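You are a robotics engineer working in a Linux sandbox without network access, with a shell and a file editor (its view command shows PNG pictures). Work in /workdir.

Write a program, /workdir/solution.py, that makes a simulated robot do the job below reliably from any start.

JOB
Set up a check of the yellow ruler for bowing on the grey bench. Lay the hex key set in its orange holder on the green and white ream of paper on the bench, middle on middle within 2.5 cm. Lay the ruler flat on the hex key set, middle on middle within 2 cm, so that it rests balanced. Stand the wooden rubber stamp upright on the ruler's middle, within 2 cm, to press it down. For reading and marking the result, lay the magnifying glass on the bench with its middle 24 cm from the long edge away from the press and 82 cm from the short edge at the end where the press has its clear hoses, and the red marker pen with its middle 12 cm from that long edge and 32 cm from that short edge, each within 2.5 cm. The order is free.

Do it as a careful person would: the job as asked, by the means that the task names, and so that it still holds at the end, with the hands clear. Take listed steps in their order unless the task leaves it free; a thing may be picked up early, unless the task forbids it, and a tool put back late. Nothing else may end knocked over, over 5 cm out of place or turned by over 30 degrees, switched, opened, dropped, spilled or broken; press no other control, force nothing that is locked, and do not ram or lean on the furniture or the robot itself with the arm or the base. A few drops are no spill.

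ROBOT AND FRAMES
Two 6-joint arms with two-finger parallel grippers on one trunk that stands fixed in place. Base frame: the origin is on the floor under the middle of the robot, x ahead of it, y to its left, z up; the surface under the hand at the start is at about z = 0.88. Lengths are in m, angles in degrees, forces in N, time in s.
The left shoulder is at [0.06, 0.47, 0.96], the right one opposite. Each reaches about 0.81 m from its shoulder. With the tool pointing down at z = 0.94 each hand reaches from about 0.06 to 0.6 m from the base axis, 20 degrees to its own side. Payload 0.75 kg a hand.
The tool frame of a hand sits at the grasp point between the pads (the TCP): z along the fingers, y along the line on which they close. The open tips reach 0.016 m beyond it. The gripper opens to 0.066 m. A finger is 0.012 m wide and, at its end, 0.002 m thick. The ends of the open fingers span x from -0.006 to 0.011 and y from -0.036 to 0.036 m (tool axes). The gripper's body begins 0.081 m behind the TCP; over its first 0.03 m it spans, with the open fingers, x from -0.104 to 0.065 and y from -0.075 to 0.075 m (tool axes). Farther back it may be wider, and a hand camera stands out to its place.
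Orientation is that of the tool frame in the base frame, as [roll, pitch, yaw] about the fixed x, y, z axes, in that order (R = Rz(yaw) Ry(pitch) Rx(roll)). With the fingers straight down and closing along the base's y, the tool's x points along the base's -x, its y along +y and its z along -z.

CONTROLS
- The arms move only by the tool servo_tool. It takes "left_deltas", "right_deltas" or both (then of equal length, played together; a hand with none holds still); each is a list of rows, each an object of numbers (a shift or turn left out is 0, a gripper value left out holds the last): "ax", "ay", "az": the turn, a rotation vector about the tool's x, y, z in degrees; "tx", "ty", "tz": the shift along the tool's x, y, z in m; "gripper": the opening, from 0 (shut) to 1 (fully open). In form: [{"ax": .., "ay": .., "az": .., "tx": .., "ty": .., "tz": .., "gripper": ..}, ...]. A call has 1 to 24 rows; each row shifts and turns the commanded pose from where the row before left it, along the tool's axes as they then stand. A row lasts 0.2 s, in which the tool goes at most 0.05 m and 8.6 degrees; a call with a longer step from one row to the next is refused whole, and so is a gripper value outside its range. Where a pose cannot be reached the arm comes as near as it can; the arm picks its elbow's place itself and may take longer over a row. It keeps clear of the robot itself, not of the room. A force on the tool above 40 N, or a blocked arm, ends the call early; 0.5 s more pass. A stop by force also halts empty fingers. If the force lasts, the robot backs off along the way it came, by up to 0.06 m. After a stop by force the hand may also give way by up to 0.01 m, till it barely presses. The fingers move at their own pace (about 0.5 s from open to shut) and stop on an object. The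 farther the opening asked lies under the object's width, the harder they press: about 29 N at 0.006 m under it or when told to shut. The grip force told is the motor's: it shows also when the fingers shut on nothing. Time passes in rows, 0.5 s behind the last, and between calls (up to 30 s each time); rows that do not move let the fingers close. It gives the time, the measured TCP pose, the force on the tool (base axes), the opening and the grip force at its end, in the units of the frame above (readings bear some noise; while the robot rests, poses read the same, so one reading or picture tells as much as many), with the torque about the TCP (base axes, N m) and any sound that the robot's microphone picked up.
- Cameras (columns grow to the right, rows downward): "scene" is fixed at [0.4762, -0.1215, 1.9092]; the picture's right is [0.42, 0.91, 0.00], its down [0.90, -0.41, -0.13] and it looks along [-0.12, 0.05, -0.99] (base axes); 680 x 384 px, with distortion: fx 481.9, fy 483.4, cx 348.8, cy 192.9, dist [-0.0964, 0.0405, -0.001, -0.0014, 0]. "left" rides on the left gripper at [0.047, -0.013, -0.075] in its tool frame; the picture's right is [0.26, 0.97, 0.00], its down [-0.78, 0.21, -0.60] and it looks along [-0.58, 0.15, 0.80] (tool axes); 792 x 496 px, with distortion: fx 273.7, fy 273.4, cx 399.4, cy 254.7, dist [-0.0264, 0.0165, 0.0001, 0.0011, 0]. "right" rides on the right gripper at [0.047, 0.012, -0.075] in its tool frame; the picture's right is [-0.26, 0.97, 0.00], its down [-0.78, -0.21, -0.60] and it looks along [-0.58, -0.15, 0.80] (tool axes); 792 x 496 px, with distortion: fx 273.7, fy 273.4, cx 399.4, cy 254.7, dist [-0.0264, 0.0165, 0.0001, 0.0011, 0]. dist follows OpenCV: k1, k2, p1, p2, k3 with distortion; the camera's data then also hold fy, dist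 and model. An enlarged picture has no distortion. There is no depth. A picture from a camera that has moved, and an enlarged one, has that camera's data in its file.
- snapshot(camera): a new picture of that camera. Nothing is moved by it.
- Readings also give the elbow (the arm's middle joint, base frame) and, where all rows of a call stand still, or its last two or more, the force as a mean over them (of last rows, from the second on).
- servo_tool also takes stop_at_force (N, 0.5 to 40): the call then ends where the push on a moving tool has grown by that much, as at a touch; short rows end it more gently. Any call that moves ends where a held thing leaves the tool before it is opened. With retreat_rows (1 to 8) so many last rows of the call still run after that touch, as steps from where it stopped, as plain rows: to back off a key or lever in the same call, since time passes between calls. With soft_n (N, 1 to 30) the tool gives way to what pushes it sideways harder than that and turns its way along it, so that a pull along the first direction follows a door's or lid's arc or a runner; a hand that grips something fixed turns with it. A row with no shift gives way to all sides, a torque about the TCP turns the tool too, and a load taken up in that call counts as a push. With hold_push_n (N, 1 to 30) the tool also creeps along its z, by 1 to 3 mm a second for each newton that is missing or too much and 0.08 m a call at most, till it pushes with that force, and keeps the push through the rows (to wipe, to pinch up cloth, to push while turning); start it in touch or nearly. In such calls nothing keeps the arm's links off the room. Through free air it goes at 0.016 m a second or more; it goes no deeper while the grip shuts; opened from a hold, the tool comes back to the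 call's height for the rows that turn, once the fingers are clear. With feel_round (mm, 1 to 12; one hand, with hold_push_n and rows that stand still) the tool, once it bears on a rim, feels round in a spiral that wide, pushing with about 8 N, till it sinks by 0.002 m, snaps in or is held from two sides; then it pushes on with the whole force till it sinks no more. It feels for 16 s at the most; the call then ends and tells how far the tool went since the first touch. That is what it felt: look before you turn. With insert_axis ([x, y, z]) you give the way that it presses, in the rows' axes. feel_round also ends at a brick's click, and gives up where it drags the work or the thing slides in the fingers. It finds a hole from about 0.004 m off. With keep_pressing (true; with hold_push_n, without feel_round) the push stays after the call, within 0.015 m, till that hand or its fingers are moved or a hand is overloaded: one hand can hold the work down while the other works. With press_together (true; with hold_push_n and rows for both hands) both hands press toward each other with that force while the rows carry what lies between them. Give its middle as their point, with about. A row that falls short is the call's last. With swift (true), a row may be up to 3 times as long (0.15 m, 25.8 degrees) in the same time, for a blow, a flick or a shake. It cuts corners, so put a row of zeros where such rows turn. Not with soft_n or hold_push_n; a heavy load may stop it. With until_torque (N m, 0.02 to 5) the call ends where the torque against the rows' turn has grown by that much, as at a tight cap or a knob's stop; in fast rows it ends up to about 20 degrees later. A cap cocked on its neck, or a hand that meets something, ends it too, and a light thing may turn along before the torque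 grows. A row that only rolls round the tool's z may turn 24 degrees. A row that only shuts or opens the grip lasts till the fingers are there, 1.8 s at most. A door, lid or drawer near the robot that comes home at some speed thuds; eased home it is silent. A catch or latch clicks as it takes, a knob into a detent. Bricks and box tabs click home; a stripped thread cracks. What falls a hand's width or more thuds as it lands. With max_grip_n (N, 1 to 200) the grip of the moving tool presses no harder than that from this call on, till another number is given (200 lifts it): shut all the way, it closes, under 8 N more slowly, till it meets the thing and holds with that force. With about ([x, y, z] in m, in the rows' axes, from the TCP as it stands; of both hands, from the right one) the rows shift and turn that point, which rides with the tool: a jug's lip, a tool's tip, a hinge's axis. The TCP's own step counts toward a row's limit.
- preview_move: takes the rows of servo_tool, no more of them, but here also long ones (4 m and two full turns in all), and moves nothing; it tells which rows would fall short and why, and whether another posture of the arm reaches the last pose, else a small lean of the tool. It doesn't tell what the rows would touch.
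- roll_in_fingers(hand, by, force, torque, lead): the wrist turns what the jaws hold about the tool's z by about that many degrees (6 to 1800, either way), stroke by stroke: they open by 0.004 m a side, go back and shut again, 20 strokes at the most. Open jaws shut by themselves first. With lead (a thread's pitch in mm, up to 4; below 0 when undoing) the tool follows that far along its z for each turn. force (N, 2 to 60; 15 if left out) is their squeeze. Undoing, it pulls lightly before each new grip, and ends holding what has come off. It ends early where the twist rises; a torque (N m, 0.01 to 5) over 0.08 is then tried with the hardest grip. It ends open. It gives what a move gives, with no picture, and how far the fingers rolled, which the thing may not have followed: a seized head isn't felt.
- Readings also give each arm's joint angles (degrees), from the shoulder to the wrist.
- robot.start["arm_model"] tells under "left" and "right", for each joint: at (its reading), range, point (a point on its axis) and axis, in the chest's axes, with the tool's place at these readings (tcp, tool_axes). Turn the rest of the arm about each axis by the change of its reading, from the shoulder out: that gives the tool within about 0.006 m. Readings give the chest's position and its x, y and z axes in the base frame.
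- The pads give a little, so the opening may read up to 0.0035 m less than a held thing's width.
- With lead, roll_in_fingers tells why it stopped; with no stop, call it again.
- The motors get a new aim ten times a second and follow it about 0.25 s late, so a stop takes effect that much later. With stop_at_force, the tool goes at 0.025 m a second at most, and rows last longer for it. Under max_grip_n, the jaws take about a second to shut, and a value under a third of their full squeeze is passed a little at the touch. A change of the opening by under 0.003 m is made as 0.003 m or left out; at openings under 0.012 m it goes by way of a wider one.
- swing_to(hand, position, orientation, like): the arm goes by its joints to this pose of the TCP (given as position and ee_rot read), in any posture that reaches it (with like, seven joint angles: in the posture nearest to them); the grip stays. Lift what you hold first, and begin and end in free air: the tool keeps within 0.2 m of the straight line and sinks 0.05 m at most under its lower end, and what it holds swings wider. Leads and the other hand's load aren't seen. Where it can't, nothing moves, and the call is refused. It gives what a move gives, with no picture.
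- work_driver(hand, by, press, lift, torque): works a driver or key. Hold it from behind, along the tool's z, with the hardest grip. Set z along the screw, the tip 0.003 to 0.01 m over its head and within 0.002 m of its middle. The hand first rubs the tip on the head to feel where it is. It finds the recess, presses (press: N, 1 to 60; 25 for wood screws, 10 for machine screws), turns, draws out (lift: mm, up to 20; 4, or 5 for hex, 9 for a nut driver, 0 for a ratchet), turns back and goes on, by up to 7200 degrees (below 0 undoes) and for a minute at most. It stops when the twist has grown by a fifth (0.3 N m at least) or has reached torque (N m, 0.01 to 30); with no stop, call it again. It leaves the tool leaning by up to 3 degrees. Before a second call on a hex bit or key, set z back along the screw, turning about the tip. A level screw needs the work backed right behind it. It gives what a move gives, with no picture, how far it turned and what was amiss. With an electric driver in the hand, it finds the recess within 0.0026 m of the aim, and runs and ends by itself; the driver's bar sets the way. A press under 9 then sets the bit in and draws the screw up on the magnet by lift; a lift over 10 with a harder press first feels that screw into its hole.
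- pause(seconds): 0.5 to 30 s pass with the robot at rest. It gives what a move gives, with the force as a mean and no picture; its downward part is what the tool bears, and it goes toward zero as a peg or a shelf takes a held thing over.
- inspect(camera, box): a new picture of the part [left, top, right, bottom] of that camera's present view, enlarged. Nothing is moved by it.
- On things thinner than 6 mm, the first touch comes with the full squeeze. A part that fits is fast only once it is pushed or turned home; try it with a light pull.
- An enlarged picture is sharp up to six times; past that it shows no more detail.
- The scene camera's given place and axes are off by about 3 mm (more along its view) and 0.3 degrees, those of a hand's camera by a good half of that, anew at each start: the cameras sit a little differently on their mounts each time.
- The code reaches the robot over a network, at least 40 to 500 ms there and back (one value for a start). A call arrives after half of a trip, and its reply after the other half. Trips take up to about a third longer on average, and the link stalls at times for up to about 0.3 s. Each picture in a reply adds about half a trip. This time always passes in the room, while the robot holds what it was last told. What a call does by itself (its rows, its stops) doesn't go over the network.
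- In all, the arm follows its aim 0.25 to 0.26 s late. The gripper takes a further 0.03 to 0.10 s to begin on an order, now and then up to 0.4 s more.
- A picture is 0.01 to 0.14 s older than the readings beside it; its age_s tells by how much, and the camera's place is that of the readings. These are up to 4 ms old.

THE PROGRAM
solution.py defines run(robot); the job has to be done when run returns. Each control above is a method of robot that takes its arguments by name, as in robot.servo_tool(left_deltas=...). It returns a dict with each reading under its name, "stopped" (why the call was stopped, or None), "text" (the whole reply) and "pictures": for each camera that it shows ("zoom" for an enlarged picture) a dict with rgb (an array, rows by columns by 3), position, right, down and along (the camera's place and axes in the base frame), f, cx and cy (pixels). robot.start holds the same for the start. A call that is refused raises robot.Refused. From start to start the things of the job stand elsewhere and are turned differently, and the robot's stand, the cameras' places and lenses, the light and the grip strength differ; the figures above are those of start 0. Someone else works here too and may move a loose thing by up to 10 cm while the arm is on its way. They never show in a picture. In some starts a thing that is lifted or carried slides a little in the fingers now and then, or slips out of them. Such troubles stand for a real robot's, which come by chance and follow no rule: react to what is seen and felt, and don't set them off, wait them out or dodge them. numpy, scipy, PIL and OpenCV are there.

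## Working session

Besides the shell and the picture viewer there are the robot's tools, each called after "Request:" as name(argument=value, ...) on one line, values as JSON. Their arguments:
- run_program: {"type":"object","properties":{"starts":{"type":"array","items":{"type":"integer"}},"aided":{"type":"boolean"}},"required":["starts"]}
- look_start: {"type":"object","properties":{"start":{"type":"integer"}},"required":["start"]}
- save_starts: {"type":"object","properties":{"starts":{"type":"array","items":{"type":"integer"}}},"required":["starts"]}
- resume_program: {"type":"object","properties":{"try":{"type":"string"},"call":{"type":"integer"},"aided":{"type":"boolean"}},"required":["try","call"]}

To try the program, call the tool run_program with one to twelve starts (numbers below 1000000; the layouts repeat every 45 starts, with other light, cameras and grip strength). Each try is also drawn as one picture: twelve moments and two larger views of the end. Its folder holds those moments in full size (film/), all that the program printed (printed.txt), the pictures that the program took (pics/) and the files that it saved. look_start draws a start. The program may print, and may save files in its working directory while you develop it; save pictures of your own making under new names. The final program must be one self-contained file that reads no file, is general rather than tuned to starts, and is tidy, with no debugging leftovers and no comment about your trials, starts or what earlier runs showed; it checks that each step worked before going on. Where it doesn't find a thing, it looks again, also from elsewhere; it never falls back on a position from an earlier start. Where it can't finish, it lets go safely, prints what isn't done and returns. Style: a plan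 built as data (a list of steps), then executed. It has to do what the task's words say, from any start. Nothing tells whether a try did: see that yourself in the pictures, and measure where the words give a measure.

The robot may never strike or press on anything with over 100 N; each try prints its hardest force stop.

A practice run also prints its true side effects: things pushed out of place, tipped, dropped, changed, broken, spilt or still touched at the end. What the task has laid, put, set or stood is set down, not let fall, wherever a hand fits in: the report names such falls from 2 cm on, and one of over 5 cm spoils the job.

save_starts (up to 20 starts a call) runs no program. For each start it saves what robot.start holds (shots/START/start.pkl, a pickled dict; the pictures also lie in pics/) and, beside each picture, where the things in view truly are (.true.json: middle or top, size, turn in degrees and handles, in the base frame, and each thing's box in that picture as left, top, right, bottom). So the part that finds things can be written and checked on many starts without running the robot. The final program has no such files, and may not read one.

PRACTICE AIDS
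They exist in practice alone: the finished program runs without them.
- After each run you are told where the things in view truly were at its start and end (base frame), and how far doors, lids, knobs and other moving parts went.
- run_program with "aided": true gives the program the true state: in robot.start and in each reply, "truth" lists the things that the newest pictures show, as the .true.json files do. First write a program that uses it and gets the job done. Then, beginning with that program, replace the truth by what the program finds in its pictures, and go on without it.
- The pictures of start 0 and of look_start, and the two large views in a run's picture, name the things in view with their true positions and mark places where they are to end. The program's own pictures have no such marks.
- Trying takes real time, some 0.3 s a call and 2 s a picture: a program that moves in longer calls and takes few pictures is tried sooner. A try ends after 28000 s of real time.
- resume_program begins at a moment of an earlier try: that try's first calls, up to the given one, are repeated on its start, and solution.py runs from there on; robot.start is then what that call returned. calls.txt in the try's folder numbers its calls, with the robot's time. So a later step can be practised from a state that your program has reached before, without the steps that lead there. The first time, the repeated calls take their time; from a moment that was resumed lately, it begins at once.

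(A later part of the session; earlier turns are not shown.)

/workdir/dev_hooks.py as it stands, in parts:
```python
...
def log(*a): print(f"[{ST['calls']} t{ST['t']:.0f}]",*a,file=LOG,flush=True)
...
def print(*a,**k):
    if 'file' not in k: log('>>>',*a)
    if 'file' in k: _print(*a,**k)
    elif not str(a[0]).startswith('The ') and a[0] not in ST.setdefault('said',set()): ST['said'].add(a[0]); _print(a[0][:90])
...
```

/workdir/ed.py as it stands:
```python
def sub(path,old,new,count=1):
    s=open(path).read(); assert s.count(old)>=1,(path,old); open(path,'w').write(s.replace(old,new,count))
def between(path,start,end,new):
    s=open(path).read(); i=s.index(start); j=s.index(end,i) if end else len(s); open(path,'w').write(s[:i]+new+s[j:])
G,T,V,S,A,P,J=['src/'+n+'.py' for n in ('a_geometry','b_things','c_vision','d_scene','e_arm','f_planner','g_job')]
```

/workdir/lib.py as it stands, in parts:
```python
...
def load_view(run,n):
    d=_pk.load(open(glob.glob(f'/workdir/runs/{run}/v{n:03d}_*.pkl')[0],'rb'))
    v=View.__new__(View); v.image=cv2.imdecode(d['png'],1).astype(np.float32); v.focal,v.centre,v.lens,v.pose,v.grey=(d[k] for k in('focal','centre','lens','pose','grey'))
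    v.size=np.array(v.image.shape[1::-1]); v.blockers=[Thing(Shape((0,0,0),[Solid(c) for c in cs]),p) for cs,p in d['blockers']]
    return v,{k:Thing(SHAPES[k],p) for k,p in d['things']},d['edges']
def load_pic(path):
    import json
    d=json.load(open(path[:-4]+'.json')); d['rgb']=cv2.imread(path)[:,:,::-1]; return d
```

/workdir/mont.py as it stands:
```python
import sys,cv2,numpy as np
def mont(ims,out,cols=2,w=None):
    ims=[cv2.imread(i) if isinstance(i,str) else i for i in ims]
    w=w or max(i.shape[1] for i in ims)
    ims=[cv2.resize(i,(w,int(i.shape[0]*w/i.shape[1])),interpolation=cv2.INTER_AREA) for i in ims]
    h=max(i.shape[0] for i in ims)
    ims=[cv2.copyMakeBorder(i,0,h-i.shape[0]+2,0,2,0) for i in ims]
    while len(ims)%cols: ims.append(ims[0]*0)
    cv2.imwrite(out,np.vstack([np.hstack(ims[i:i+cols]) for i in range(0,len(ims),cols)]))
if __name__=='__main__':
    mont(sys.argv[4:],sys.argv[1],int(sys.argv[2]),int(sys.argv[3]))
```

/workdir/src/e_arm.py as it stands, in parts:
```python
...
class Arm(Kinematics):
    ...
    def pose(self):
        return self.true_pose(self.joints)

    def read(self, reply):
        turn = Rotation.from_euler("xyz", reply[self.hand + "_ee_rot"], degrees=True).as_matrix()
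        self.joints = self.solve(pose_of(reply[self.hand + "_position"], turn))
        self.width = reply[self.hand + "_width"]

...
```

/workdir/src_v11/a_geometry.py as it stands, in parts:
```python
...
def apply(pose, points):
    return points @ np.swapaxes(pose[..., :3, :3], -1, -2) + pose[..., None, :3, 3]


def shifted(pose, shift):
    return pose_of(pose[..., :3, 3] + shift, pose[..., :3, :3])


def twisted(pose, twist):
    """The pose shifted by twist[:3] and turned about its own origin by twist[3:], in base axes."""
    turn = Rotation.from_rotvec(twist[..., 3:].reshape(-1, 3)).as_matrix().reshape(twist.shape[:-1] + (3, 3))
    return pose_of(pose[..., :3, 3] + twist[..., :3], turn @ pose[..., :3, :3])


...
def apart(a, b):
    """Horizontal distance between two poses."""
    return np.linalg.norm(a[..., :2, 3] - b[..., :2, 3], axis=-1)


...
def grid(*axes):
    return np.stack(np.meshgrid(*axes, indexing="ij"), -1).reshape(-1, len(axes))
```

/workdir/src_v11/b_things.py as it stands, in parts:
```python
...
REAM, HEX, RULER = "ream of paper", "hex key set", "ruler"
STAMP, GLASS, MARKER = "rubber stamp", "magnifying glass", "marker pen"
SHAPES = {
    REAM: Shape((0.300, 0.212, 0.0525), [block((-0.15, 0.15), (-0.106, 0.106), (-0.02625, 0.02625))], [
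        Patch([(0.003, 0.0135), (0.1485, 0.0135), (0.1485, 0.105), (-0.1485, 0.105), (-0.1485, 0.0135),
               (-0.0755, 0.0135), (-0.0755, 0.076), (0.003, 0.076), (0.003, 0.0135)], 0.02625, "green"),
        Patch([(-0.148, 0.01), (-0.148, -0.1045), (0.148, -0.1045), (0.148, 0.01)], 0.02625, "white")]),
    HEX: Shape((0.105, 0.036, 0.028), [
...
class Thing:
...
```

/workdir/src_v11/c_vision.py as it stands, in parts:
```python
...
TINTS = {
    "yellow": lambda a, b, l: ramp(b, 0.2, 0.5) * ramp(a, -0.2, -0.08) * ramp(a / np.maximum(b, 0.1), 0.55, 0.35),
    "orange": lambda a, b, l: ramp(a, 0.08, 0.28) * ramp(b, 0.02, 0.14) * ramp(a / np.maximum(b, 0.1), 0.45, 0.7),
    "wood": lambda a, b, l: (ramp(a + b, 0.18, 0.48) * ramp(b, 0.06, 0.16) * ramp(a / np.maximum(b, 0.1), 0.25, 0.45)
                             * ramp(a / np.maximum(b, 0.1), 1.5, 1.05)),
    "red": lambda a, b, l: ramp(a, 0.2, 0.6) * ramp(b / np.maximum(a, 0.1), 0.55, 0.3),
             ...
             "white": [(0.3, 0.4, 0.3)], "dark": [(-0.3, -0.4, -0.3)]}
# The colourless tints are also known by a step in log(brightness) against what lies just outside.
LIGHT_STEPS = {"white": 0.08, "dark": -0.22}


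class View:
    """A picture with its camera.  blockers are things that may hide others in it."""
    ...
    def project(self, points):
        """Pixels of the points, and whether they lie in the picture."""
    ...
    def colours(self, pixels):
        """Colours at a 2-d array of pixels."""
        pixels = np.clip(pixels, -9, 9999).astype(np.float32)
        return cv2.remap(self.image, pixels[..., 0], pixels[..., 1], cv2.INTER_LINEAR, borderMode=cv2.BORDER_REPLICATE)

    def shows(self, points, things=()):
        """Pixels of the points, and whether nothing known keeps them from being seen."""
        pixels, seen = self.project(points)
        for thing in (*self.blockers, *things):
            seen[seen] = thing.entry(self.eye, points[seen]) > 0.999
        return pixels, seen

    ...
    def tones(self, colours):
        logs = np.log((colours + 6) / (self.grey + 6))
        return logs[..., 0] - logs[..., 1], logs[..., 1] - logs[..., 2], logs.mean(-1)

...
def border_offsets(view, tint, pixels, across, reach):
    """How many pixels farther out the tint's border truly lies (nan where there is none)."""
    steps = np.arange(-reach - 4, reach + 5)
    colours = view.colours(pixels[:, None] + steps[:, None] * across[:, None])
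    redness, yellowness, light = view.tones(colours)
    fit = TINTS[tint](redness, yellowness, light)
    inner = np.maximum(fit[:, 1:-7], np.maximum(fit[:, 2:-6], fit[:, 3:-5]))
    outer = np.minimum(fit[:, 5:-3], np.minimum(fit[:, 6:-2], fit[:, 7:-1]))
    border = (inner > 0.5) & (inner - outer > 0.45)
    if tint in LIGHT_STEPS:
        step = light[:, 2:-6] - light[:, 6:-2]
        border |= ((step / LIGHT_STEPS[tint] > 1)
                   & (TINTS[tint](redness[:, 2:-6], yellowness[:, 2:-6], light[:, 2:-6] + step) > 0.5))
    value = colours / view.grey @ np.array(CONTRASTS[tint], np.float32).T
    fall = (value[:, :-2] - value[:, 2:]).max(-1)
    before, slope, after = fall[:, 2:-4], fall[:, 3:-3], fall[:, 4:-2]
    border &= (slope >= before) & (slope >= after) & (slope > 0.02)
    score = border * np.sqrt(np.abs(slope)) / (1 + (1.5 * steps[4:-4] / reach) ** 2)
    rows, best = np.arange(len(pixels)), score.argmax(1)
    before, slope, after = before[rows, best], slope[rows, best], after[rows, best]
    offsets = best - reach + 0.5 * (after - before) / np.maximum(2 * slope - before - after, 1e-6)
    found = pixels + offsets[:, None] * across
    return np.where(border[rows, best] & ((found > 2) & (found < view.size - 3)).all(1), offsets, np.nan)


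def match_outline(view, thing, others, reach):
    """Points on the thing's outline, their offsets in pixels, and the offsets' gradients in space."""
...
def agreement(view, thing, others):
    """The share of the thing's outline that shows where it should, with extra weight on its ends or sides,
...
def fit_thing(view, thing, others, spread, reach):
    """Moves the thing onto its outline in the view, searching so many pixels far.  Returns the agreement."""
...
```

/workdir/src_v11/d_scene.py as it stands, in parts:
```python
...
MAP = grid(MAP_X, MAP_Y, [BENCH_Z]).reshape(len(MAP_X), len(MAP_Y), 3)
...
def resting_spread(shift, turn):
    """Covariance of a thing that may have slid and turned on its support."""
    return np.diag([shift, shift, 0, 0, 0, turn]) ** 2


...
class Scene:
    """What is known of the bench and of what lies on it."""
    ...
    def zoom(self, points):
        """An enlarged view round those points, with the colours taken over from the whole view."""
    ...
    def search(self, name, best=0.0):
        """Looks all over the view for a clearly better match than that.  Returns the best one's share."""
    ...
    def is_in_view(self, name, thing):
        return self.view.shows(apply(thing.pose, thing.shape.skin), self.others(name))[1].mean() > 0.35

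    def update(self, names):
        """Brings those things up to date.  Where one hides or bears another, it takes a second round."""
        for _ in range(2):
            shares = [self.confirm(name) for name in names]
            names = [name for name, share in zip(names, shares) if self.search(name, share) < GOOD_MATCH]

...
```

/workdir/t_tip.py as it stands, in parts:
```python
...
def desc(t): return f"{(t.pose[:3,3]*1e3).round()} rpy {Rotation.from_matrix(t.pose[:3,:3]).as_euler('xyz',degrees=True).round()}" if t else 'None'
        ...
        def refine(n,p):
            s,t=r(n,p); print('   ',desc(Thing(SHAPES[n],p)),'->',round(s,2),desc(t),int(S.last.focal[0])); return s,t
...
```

```bash
cd /workdir && cat t_tip.py | head -50; python3 t_upd.py 052_start338:82 rub; python3 t_upd.py 052_start338:77 rub 2>&1 | tail -22; ls runs/052_start338/pics | grep -n "scene.png" | tail -5; python3 mont.py pics/m2.jpg 4 400 runs/052_start338/pics/{528,529,530,531,532,533,534,535}_zoom.png
```

```text
from lib import *
import sys,time
# t_tip.py run scene_pic_no name : re-search one thing using the saved zooms after that scene picture
def scene_at(run,vn,pn):
    class F:
        zs=[load_pic(f) for f in sorted(glob.glob(f'runs/{run}/pics/*zoom.png')) if pn<int(f.split('/')[-1].split('_')[0])<pn+25]
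    S=Scene(None); v,S.things,S.edges=load_view(run,vn); S.take_view(View(load_pic(f'runs/{run}/pics/{pn:03d}_scene.png')),'scene')
    def zoom(points):
        best=(0,S.view)
        for z in F.zs:
            zv=View(z); zv.grey=S.view.grey
            if zv.project(points)[1].all() and zv.focal[0]>best[0]:
                (near,a),(far,b)=zv.project(MAP[::2,::2]),S.view.project(MAP[::2,::2]); zv.grey=S.view.grey*np.median((zv.colours(near)+1)[a&b]/(S.view.colours(far)+1)[a&b],0); best=(zv.focal[0],zv)
        S.last=best[1]; return best[1]
    S.zoom=zoom; return S
def desc(t): return f"{(t.pose[:3,3]*1e3).round()} rpy {Rotation.from_matrix(t.pose[:3,:3]).as_euler('xyz',degrees=True).round()}" if t else 'None'
if __name__=='__main__':
    from mont import mont
    ims=[]
    for a in sys.argv[1:]:
        run,vn,pn,name=a.split(','); name=[k for k in SHAPES if k.startswith(name)][0]
        S=scene_at(run,int(vn),int(pn)); old=S.things.pop(name,None); r=S.refine
        def refine(n,p):
            s,t=r(n,p); print('   ',desc(Thing(SHAPES[n],p)),'->',round(s,2),desc(t),int(S.last.focal[0])); return s,t
        S.refine=refine; t0=time.time(); S.search(name); t=S.things.get(name); print(a,'old',desc(old),'new',desc(t),round(time.time()-t0,1))
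        if t:
            v=S.zoom(apply(t.pose,t.shape.corners)); im=draw(v,list(S.things.values())); 
            if v is S.view: c=v.project(t.pose[:3,3])[0].astype(int); im=draw(v,list(S.things.values()),scale=3)[max(0,3*c[1]-190):3*c[1]+190,max(0,3*c[0]-300):3*c[0]+300]
            ims.append(cv2.resize(im,(600,380)))
    while len(ims)%2: ims.append(0*ims[0])
    cv2.imwrite('pics/m.jpg',np.vstack([np.hstack(ims[i:i+2]) for i in range(0,len(ims),2)]))
    rub [682. 175. 972.] rpy [   0.    0. -119.] -> 0.0 None 3038
    rub [ 610.  172. 1002.] rpy [  0.   0. 100.] -> 0.49 [ 615.  175. 1002.] rpy [ 0.  0. 98.] 3060
    rub [ 652. -888.  919.] rpy [ 0.  0. 80.] -> 0.14 [ 638. -889.  919.] rpy [  0.   0. 123.] 4109
    rub [ 708. -891.  919.] rpy [ 0.  0. 90.] -> 0.22 [ 705. -867.  934.] rpy [ 177.  -73. -149.] 481
    rub [622. 165. 979.] rpy [ 90.   0. -20.] -> 0.23 [625. 157. 979.] rpy [90.  0. -9.] 3060
    rub [630. 169. 948.] rpy [ 90.   0. -20.] -> 0.26 [626. 158. 979.] rpy [ 89.   5. -11.] 3060
    rub [593. 205. 979.] rpy [  90.    0. -130.] -> 0.11 [582. 196. 979.] rpy [  90.    0. -128.] 3060
    rub [ 678. -898.  896.] rpy [  90.    0. -120.] -> 0.12 [ 672. -907.  896.] rpy [  90.   -0. -115.] 4109
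    rub [602. 178. 986.] rpy [-180.   73.  -60.] -> 0.22 [601. 182. 986.] rpy [180.  73. -62.] 3060
    rub [ 652. -910.  902.] rpy [-180.   73.   80.] -> 0.12 [ 649. -902.  902.] rpy [180.  73.  90.] 4109
    rub [ 701. -908.  902.] rpy [ 180.   73. -150.] -> 0.13 [ 688. -882.  934.] rpy [-177.  -73.   -5.] 4109
    rub [ 610.  172. 1002.] rpy [  0.   0. 100.] -> 0.49 [ 615.  175. 1002.] rpy [ 0.  0. 98.] 3060
    rub [ 652. -888.  919.] rpy [ 0.  0. 80.] -> 0.14 [ 638. -889.  919.] rpy [  0.   0. 123.] 4109
    rub [ 708. -891.  919.] rpy [ 0.  0. 90.] -> 0.22 [ 705. -867.  934.] rpy [ 177.  -73. -149.] 481
    rub [622. 165. 979.] rpy [ 90.   0. -20.] -> 0.23 [625. 157. 979.] rpy [90.  0. -9.] 3060
    rub [630. 169. 948.] rpy [ 90.   0. -20.] -> 0.26 [626. 158. 979.] rpy [ 89.   5. -11.] 3060
    rub [593. 205. 979.] rpy [  90.    0. -130.] -> 0.11 [582. 196. 979.] rpy [  90.    0. -128.] 3060
    rub [ 678. -898.  896.] rpy [  90.    0. -120.] -> 0.12 [ 672. -907.  896.] rpy [  90.   -0. -115.] 4109
    rub [602. 178. 986.] rpy [-180.   73.  -60.] -> 0.22 [601. 182. 986.] rpy [180.  73. -62.] 3060
    rub [ 652. -910.  902.] rpy [-180.   73.   80.] -> 0.12 [ 649. -902.  902.] rpy [180.  73.  90.] 4109
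    rub [ 701. -908.  902.] rpy [ 180.   73. -150.] -> 0.13 [ 688. -882.  934.] rpy [-177.  -73.   -5.] 4109
rea [614. 182. 906.] rpy [ 0.  0. -3.]
hex [613. 181. 946.] rpy [  0.   0. -13.]
mar [443. 240. 889.] rpy [  0.   0. -93.]
rul [614. 177. 962.] rpy [  0.   0. -73.]
mag [ 560. -257.  889.] rpy [ 0.  0. 48.]
    rub [622. 165. 979.] rpy [ 90.   0. -20.] -> 0.21 [625. 157. 979.] rpy [90.  0. -9.] 3060
    rub [630. 169. 948.] rpy [ 90.   0. -20.] -> 0.18 [628. 162. 978.] rpy [ 88.   4. -27.] 3060
    rub [593. 205. 979.] rpy [  90.    0. -130.] -> 0.14 [593. 202. 979.] rpy [  90.    0. -125.] 3060
    rub [ 681. -898.  896.] rpy [  90.    0. -120.] -> 0.1 [ 664. -888.  922.] rpy [-76. -33.  53.] 4109
    rub [602. 178. 986.] rpy [-180.   73.  -60.] -> 0.22 [601. 180. 986.] rpy [180.  73. -61.] 3060
    rub [ 671. -918.  902.] rpy [180.  73.  -0.] -> 0.02 [ 671. -921.  902.] rpy [180.  73.   1.] 4109
    rub [609. 130. 986.] rpy [180.  73.  60.] -> 0.2 [602. 129. 986.] rpy [180.  73.  71.] 3060
    rub [ 610.  172. 1002.] rpy [  0.   0. 100.] -> 0.47 [ 615.  175. 1002.] rpy [ 0.  0. 97.] 3060
    rub [ 652. -888.  919.] rpy [ 0.  0. 80.] -> 0.1 [ 660. -890.  920.] rpy [ -1. -72. -38.] 4109
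    rub [ 708. -891.  919.] rpy [ 0.  0. 90.] -> 0.21 [ 704. -868.  934.] rpy [-149.   70.   55.] 481
    rub [622. 165. 979.] rpy [ 90.   0. -20.] -> 0.21 [625. 157. 979.] rpy [90.  0. -9.] 3060
    rub [630. 169. 948.] rpy [ 90.   0. -20.] -> 0.18 [628. 162. 978.] rpy [ 88.   4. -27.] 3060
    rub [593. 205. 979.] rpy [  90.    0. -130.] -> 0.14 [593. 202. 979.] rpy [  90.    0. -125.] 3060
    rub [ 681. -898.  896.] rpy [  90.    0. -120.] -> 0.1 [ 664. -888.  922.] rpy [-76. -33.  53.] 4109
    rub [602. 178. 986.] rpy [-180.   73.  -60.] -> 0.22 [601. 180. 986.] rpy [180.  73. -61.] 3060
    rub [ 671. -918.  902.] rpy [180.  73.  -0.] -> 0.02 [ 671. -921.  902.] rpy [180.  73.   1.] 4109
    rub [609. 130. 986.] rpy [180.  73.  60.] -> 0.2 [602. 129. 986.] rpy [180.  73.  71.] 3060
rea [614. 182. 906.] rpy [ 0.  0. -3.]
hex [613. 181. 946.] rpy [  0.   0. -13.]
mar [443. 240. 889.] rpy [  0.   0. -93.]
rul [614. 177. 962.] rpy [  0.   0. -73.]
mag [ 560. -257.  889.] rpy [ 0.  0. 48.]
254:418_scene.png
262:441_scene.png
318:473_scene.png
400:521_scene.png
406:527_scene.png
```

View /workdir/pics/m2.jpg

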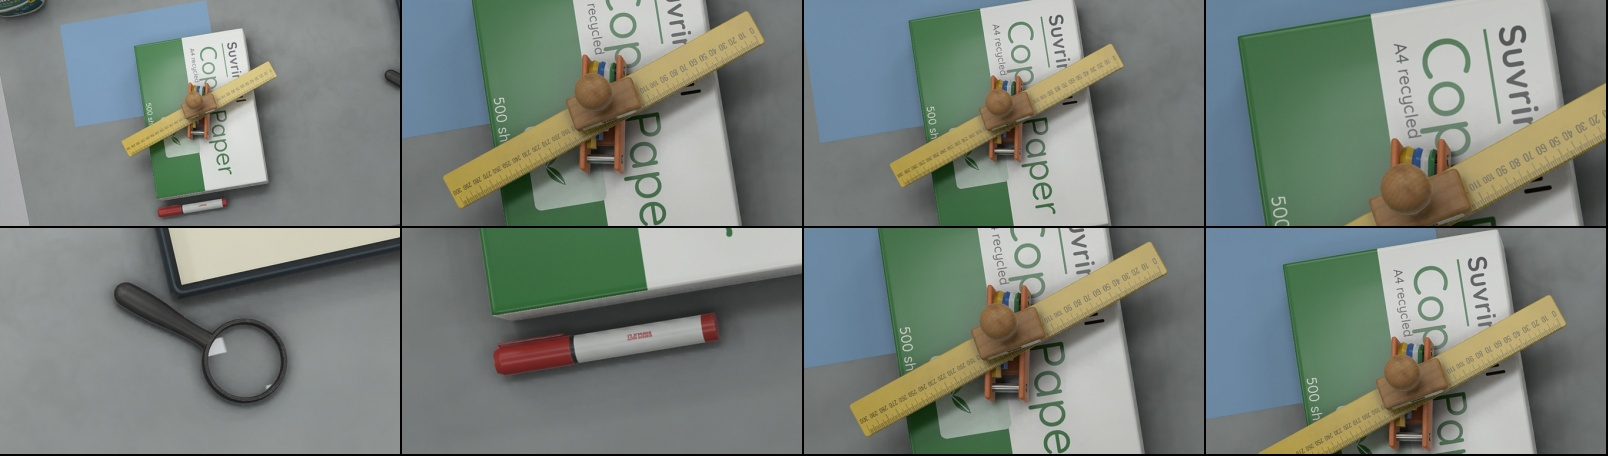

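```bash
cd /workdir && cat > mk_stampset.py <<'E'
from lib import *
import pickle,os,re
out=[]
for d in sorted(glob.glob('runs/0[345]*_start*')):
    run=d[5:]; fs=sorted(glob.glob(d+'/v*_scene.pkl'))
    if not fs or not os.path.isdir(d+'/pics'): continue
    v,T,e=load_view(run,int(fs[-1].split('/v')[-1][:3]))
    if STAMP not in T or T[STAMP].pose[2,3]<0.995 or v.size[0]!=680: continue
    sc=sorted(glob.glob(d+'/pics/*scene.png'))
    if not sc: continue
    pn=int(sc[-1].split('/')[-1].split('_')[0]); best=None
    for f in glob.glob(d+'/pics/*zoom.png'):
        if int(f.split('/')[-1].split('_')[0])>pn:
            z=View(load_pic(f))
            if z.project(apply(T[STAMP].pose,SHAPES[STAMP].corners))[1].all() and (best is None or z.focal[0]>best.focal[0]): best=z
    if best is None: continue
    z=best; (near,a),(far,b)=z.project(MAP[::2,::2]),v.project(MAP[::2,::2]); z.grey=v.grey*np.median((z.colours(near)+1)[a&b]/(v.colours(far)+1)[a&b],0)
    z.image=z.image.astype('u1'); out.append((run,z.__dict__,{k:t.pose for k,t in T.items()}))
pickle.dump(out,open('stampset.pkl','wb')); print(len(out))
E
timeout 550 python3 mk_stampset.py
cat > t_stamp.py <<'E'
from lib import *
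import pickle,sys
def cases():
    for run,d,T in pickle.load(open('stampset.pkl','rb')):
        v=View.__new__(View); v.__dict__.update(d); v.image=v.image.astype(np.float32); yield run,v,{k:Thing(SHAPES[k],p) for k,p in T.items()}
if __name__=='__main__':
    R=[]
    for run,v,T in cases():
        t=T[STAMP]; p=t.pose; s=fit_thing(v,t,[o for o in T.values() if o is not t],resting_spread(.02,.3),30); R.append((s,run,apart(p,t.pose)*1e3,v,T))
    R.sort(key=lambda r:r[0]); print(len(R),np.percentile([r[0] for r in R],[0,2,5,10,25,50,75])); print([(r[1],round(r[0],2)) for r in R[:9]]); print('moved',np.percentile([r[2] for r in R],[50,90,100]))
    ims=[]
    for s,run,_,v,T in R[:9]:
        c=v.project(T[STAMP].pose[:3,3])[0].astype(int); h=int(v.focal[0]*.055); k=2
        pts,off,_=match_outline(v,T[STAMP],[o for o in T.values() if o is not T[STAMP]],8); im=cv2.resize(v.image[:,:,::-1].astype('u1'),None,fx=k,fy=k)
        for u,o in zip(v.project(pts)[0],off): cv2.circle(im,tuple((u*k).round().astype(int)),3,(0,0,255) if not np.isfinite(o) else (255,0,0) if abs(o)<4 else (255,0,255),-1)
        ims.append(cv2.resize(cv2.getRectSubPix(im,(2*h*k,2*h*k),tuple(map(float,c*k))),(400,400),interpolation=cv2.INTER_AREA))
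    cv2.imwrite('pics/m.jpg',np.vstack([np.hstack(ims[i:i+3]) for i in (0,3,6)]))
E
python3 t_stamp.py
```

```text
102
102 [0.48  0.784 0.8   0.821 0.853 0.883 0.916]
[('052_start338', np.float64(0.48)), ('035_start229', np.float64(0.73)), ('035_start211', np.float64(0.78)), ('034_start202', np.float64(0.79)), ('038_start238', np.float64(0.79)), ('035_start209', np.float64(0.8)), ('034_start204', np.float64(0.8)), ('046_start298', np.float64(0.81)), ('034_start208', np.float64(0.81))]
moved [0.029 0.159 0.52 ]
```

View /workdir/pics/m.jpg

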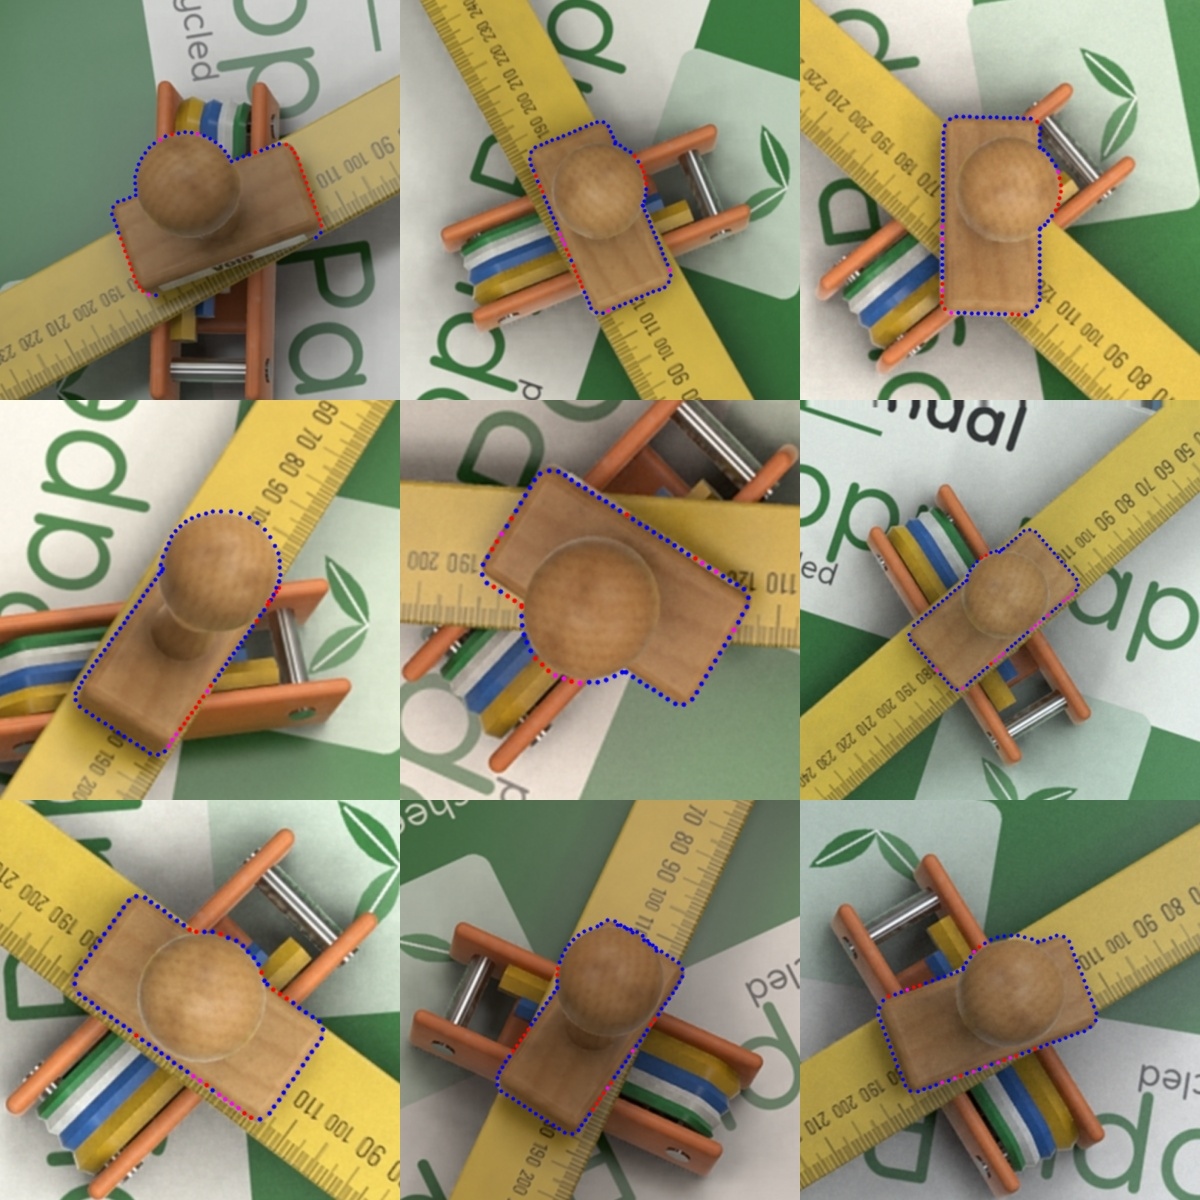

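```bash
cd /workdir && cat > /tmp/t1.py <<'E'
import sys; sys.path.insert(0,'/workdir')
from t_stamp import *
rows=[]
for run,v,T in cases():
    r,s=T[RULER],T[STAMP]; others=[T[STAMP]]
    def tone(t,pts,oth):
        px,ok=v.shows(apply(t.pose,pts),oth); a=np.array(v.tones(v.colours(px[ok][None])))[:,0]; return np.median(a,1)
    A=tone(r,grid(np.linspace(.036,.06,8),np.linspace(-.004,.004,5),[.0015]),others); B=tone(r,grid(-np.linspace(.036,.06,8),np.linspace(-.004,.004,5),[.0015]),others)
    W=tone(s,grid([-.026,-.022,.022,.026],np.linspace(-.008,.008,5),[-.02]),[])
    sh=agreement(v,r,[o for o in T.values() if o is not r])
    rows.append((max(A[0]/A[1],B[0]/B[1]),run,A,B,W,v.grey,sh))
rows.sort(key=lambda r:-r[0])
np.set_printoptions(precision=2)
for r in rows[:10]+rows[50:52]+rows[-2:]: print('%.2f'%r[0],*r[1:5],'wood ratio %.2f'%(r[4][0]/r[4][1]),r[5].round(),r[6] and round(r[6],2))
print(np.percentile([r[4][0]/r[4][1] for r in rows],[0,5,50,95,100]), np.percentile([r[4][2]-min(r[2][2],r[3][2]) for r in rows],[0,5,50,95,100]))
E
python3 /tmp/t1.py
```

```text
0.45 044_start276 [0.11 0.24 0.35] [0.13 0.36 0.16] [ 0.24  0.24 -0.1 ] wood ratio 1.01 [111. 119. 119.] 0.93
0.42 052_start338 [0.12 0.29 0.23] [0.14 0.4  0.16] [ 0.26  0.27 -0.07] wood ratio 0.98 [110. 115. 110.] 0.94
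0.38 038_start242 [0.13 0.39 0.22] [0.11 0.29 0.27] [ 0.23  0.27 -0.07] wood ratio 0.87 [122. 141. 147.] 0.84
0.38 045_start281 [0.1  0.27 0.26] [0.09 0.24 0.29] [ 0.23  0.24 -0.07] wood ratio 0.96 [140. 134. 127.] 0.85
0.37 052_start337 [0.1  0.27 0.36] [0.13 0.38 0.22] [0.23 0.26 0.  ] wood ratio 0.88 [131. 126. 114.] 0.67
0.35 052_start343 [0.13 0.38 0.25] [ 0.16  0.67 -0.05] [ 0.27  0.33 -0.12] wood ratio 0.83 [128. 132. 131.] 0.91
0.34 038_start238 [0.15 0.47 0.19] [0.12 0.36 0.21] [ 0.25  0.28 -0.06] wood ratio 0.90 [131. 126. 117.] 0.97
0.33 038_start239 [0.09 0.28 0.36] [0.12 0.45 0.12] [ 0.27  0.36 -0.11] wood ratio 0.76 [100. 102.  99.] 0.87
0.33 051_start328 [0.12 0.37 0.27] [0.15 0.6  0.07] [ 0.26  0.3  -0.09] wood ratio 0.87 [131. 128. 123.] 0.93
0.32 045_start277 [0.12 0.36 0.22] [0.12 0.39 0.19] [ 0.26  0.33 -0.16] wood ratio 0.78 [147. 146. 138.] 0.96
0.22 046_start288 [0.17 0.79 0.  ] [ 0.17  0.78 -0.08] [ 0.3   0.37 -0.16] wood ratio 0.80 [127. 128. 124.] 0.95
0.22 035_start229 [0.18 0.8  0.04] [ 0.18  0.83 -0.14] [ 0.3   0.38 -0.16] wood ratio 0.78 [126. 130. 123.] 0.84
0.17 049_start318 [ 0.13  0.78 -0.08] [ 0.13  0.8  -0.17] [ 0.25  0.36 -0.26] wood ratio 0.71 [142. 140. 124.] 0.9
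0.16 035_start227 [ 0.1   0.77 -0.09] [ 0.13  0.8  -0.16] [ 0.23  0.36 -0.21] wood ratio 0.62 [200. 181. 166.] 0.96
[0.62 0.69 0.77 0.89 1.03] [-0.34 -0.25 -0.1  -0.    0.08]
```

```bash
cd /workdir && cat > mk_endset.py <<'E'
from lib import *
import pickle,os,re
out=[]
for d in sorted(glob.glob('runs/0[345]*_start*')):
    run=d[5:]; fs=sorted(glob.glob(d+'/v*_scene.pkl'))
    if not fs or not os.path.isdir(d+'/pics'): continue
    v,T,e=load_view(run,int(fs[-1].split('/v')[-1][:3]))
    if len(T)<6 or v.size[0]!=680: continue
    sc=sorted(glob.glob(d+'/pics/*scene.png'))
    if not sc: continue
    pn=int(sc[-1].split('/')[-1].split('_')[0])
    Z=[View(load_pic(f)) for f in glob.glob(d+'/pics/*zoom.png') if pn<int(f.split('/')[-1].split('_')[0])<pn+14]
    for k,t in T.items():
        c=[z for z in Z if z.project(apply(t.pose,t.shape.corners))[1].all()]
        if not c: continue
        z=max(c,key=lambda z:z.focal[0]); (near,a),(far,b)=z.project(MAP[::2,::2]),v.project(MAP[::2,::2]); z.grey=v.grey*np.median((z.colours(near)+1)[a&b]/(v.colours(far)+1)[a&b],0)
        dd=dict(z.__dict__); dd['image']=cv2.imencode('.png',z.image.astype('u1'))[1]; out.append((run,k,dd,{k:t.pose for k,t in T.items()}))
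pickle.dump(out,open('endset.pkl','wb')); print(len(out))
E
timeout 550 python3 mk_endset.py; rm stampset.pkl
cat > t_end.py <<'E'
from lib import *
import pickle,sys
def cases(only=None):
    for run,k,d,T in pickle.load(open('endset.pkl','rb')):
        if only and k not in only: continue
        v=View.__new__(View); v.__dict__.update(d); v.image=cv2.imdecode(v.image,1).astype(np.float32); yield run,k,v,{k:Thing(SHAPES[k],p) for k,p in T.items()}
if __name__=='__main__':
    R={}
    for run,k,v,T in cases([k for k in SHAPES if not sys.argv[1:] or k[:3] in sys.argv]):
        t=T[k]; p=t.pose; oth=[o for o in T.values() if o is not t]; s=fit_thing(v,t,oth,resting_spread(.02,.3),30)
        absent=Thing(t.shape,twisted(p,np.r_[0.012*p[:2,0]+0.012*p[:2,1],0,0,0,.6]))
        R.setdefault(k,[]).append((s,run,apart(p,t.pose)*1e3,agreement(v,absent,oth) or 0))
    np.set_printoptions(precision=2)
    for k,r in R.items():
        r.sort(); print(k[:3],len(r),np.percentile([x[0] for x in r],[0,2,5,10,25,50]),[(x[1][4:],round(float(x[0]),2)) for x in r[:4]],'moved',np.percentile([x[2] for x in r],[90,100]),'wrong',np.percentile([x[3] for x in r],[50,100]))
E
python3 t_end.py
```

```text
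611
rea 102 [0.69 0.76 0.83 0.84 0.96 0.99] [('start320', 0.69), ('start293', 0.71), ('start226', 0.75), ('start299', 0.79)] moved [0.18 1.18] wrong [0.04 0.07]
mag 101 [0.85 0.87 0.88 0.88 0.96 0.99] [('start328', 0.85), ('start231', 0.86), ('start343', 0.87), ('start291', 0.87)] moved [0.01 0.27] wrong [0.07 0.15]
hex 102 [0.31 0.72 0.79 0.81 0.84 0.9 ] [('start226', 0.31), ('start202', 0.69), ('start239', 0.72), ('start214', 0.74)] moved [0.25 1.25] wrong [0.03 0.16]
mar 102 [0.89 0.91 0.91 0.92 0.94 0.97] [('start197', 0.89), ('start237', 0.9), ('start198', 0.91), ('start273', 0.91)] moved [0.02 0.44] wrong [0.03 0.08]
rul 102 [0.   0.62 0.7  0.8  0.9  0.94] [('start226', 0.0), ('start337', 0.6), ('start277', 0.62), ('start239', 0.65)] moved [0.13 1.78] wrong [0.   0.03]
rub 102 [0.   0.74 0.79 0.81 0.85 0.88] [('start226', 0.0), ('start338', 0.44), ('start229', 0.73), ('start238', 0.78)] moved [0.15 0.52] wrong [0.08 0.17]
```

```bash
cd /workdir && cat > /tmp/e2.py <<'E'
exec(open('ed.py').read())
sub(V,'''# The colourless tints are also known by a step in log(brightness) against what lies just outside.
LIGHT_STEPS = {"white": 0.08, "dark": -0.22}
''','''# Some tints are also known by a step against what lies just outside: a mix of the three tones, and its size.
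TONE_STEPS = {"white": ((0, 0, 1), 0.08), "dark": ((0, 0, -1), 0.22), "wood": ((1, -0.6, 0), 0.09)}
''')
sub(V,'''    redness, yellowness, light = view.tones(colours)
    fit = TINTS[tint](redness, yellowness, light)
''','''    tones = np.array(view.tones(colours))
    fit = TINTS[tint](*tones)
''')
sub(V,'''    if tint in LIGHT_STEPS:
        step = light[:, 2:-6] - light[:, 6:-2]
        border |= ((step / LIGHT_STEPS[tint] > 1)
                   & (TINTS[tint](redness[:, 2:-6], yellowness[:, 2:-6], light[:, 2:-6] + step) > 0.5))
''','''    if tint in TONE_STEPS:
        (mix, size), inside, step = TONE_STEPS[tint], tones[..., 2:-6], tones[..., 2:-6] - tones[..., 6:-2]
        border |= (np.tensordot(mix, step, 1) > size) & (TINTS[tint](*inside[:2], inside[2] + step[2]) > 0.5)
''')
E
python3 /tmp/e2.py; python3 t_end.py rub mar mag; ls t_*.py
```

```text
mag 101 [0.85 0.87 0.88 0.88 0.96 0.99] [('start328', 0.85), ('start231', 0.86), ('start343', 0.87), ('start291', 0.87)] moved [0.01 0.27] wrong [0.07 0.15]
mar 102 [0.89 0.91 0.91 0.92 0.94 0.97] [('start197', 0.89), ('start237', 0.9), ('start198', 0.91), ('start273', 0.91)] moved [0.02 0.44] wrong [0.03 0.08]
rub 102 [0.   0.79 0.83 0.84 0.87 0.91] [('start226', 0.0), ('start229', 0.73), ('start280', 0.79), ('start209', 0.8)] moved [0.16 0.77] wrong [0.08 0.17]
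t_agree.py
t_clut.py
t_dev.py
t_edge.py
t_edge2.py
t_edge3.py
t_edge4.py
t_end.py
t_face.py
t_fall.py
t_flip.py
t_hex.py
t_lag.py
t_lag2.py
t_mem.py
t_plan.py
t_replay.py
t_scale.py
t_scene.py
t_share.py
t_shift.py
t_slide.py
t_slip.py
t_stamp.py
t_stats.py
t_stops.py
t_sync.py
t_tip.py
t_touch.py
t_upd.py
t_x.py
t_z1.py
t_zoom.py
```

```bash
cd /workdir && cat > /tmp/t2.py <<'E'
import sys; sys.path.insert(0,'/workdir')
from lib import *
import lib
R=[]; rule=TONE_STEPS['wood']
for f in sorted(glob.glob('runs/0[45][1246]*/v*_load.pkl')+glob.glob('runs/052*/v*_hand.pkl')+glob.glob('runs/046*/v*_hand.pkl')):
    run=f.split('/')[1]; v,T,_=load_view(run,int(f.split('/v')[1][:3]))
    if STAMP not in T: continue
    oth=[t for k,t in T.items() if k!=STAMP]
    if np.linalg.norm(T[STAMP].pose[:3,3]-v.eye)>.25 or agreement(v,T[STAMP],oth) is None: continue
    o=[]
    for on in (0,1):
        TONE_STEPS.pop('wood',0)
        if on: TONE_STEPS['wood']=rule
        t=Thing(SHAPES[STAMP],shifted(T[STAMP].pose,np.array([.002,-.002,0]))); o.append((fit_thing(v,t,oth,resting_spread(.004,.05),20),t.pose))
    R.append((o[0][0],o[1][0],apart(o[0][1],o[1][1])*1e3,'load' in f))
R=np.array(R)
for l in (0,1):
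    r=R[R[:,3]==l]; print(l,len(r),np.percentile(r[:,:3],[0,2,10,50,90,100],axis=0).T)
E
timeout 500 python3 /tmp/t2.py; cat t_scene.py | head -30
```

```text
0 157 [[0.    0.692 0.862 0.973 1.    1.   ]
 [0.    0.692 0.862 0.973 1.    1.   ]
 [0.    0.    0.    0.    0.    0.   ]]
1 128 [[0.514 0.584 0.686 0.812 0.925 1.   ]
 [0.529 0.585 0.692 0.823 0.928 1.   ]
 [0.    0.    0.    0.004 0.04  0.293]]
from lib import *
import pickle,time,json,sys
from mont import mont
class Fake:
    def __init__(s,D): s.D=D; s.n=0
    def snapshot(s,camera): return {'pictures':{'scene':s.D['scene']}}
    def inspect(s,camera,box):
        s.n+=1; v=View(s.D['scene']); c=np.array([(box[0]+box[2])/2,(box[1]+box[3])/2])
        for n,z in s.D.get('zoom',[]):
            zz=View(z); cc=((zz.size/2-zz.centre)/zz.focal)*v.focal+v.centre
            if np.linalg.norm(cc-c)<14 and n==s.name: return {'pictures':{'zoom':z}}
        return {'pictures':{'zoom':s.D['scene']}}
def data(src):
    if src=='runs':
        for s in (3,7,14,17,22,23,25,26): yield s,pickle.load(open(f'runs/011_start{s}/log.pkl','rb'))
    else:
        for s in range(35): yield s,dict(scene=pickle.load(open(f'shots/{s}/start.pkl','rb'))['pictures']['scene'],truth=json.load(open(f'shots/{s}/pics/000_scene.true.json'))['things'])
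def survey(D):
    F=Fake(D); S=Scene(F); S.look(); S.measure_bench()
    for n in SHAPES: F.name=n; S.search(n)
    F.name=None; S.find_cards(); S.find_clutter(S.view); return S,F
if __name__=='__main__':
    ims=[]
    for s,D in data(sys.argv[1]):
        t0=time.time()
        try: S,F=survey(D)
        except Trouble as e: print(s,e); continue
        T=true_things(D['truth']); b=[t for t in D['truth'] if t['name']=='layout bench'][0]['top']
        if REAM not in S.things: print(s,'NO REAM',S.view.grey); continue
        bias=S.things[REAM].pose[:2,3]-T[REAM].pose[:2,3]
```

```bash
cd /workdir && cat > /tmp/t3.py <<'E'
import sys; sys.path.insert(0,'/workdir')
from lib import *
from t_tip import desc
import pickle
TONE_STEPS.pop('wood')
b=pickle.load(open('runs/052_start338/b077.pkl','rb'))
for n in (76,78):
    S=Scene(None); v,T,S.edges=load_view('052_start338',n); S.things={k:t for k,t in T.items() if k!=STAMP}; S.view,S.camera=v,'left'
    s,t=S.refine(STAMP,b['things'][STAMP]); print('last place',round(s,2),desc(t),t and S.is_in_view(STAMP,t))
    print('search',S.search(STAMP),desc(S.things.get(STAMP)))
E
python3 /tmp/t3.py
```

```text
last place 1.0 [ 615.  175. 1002.] rpy [ 0.  0. 98.] True
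search 0.7998103449747884 [809. 180. 902.] rpy [180.  73.  -1.]
last place 1.0 [ 614.  174. 1002.] rpy [ 0.  0. 97.] True
search 0.8520653031249161 [682. 175. 972.] rpy [   0.    0. -119.]
```

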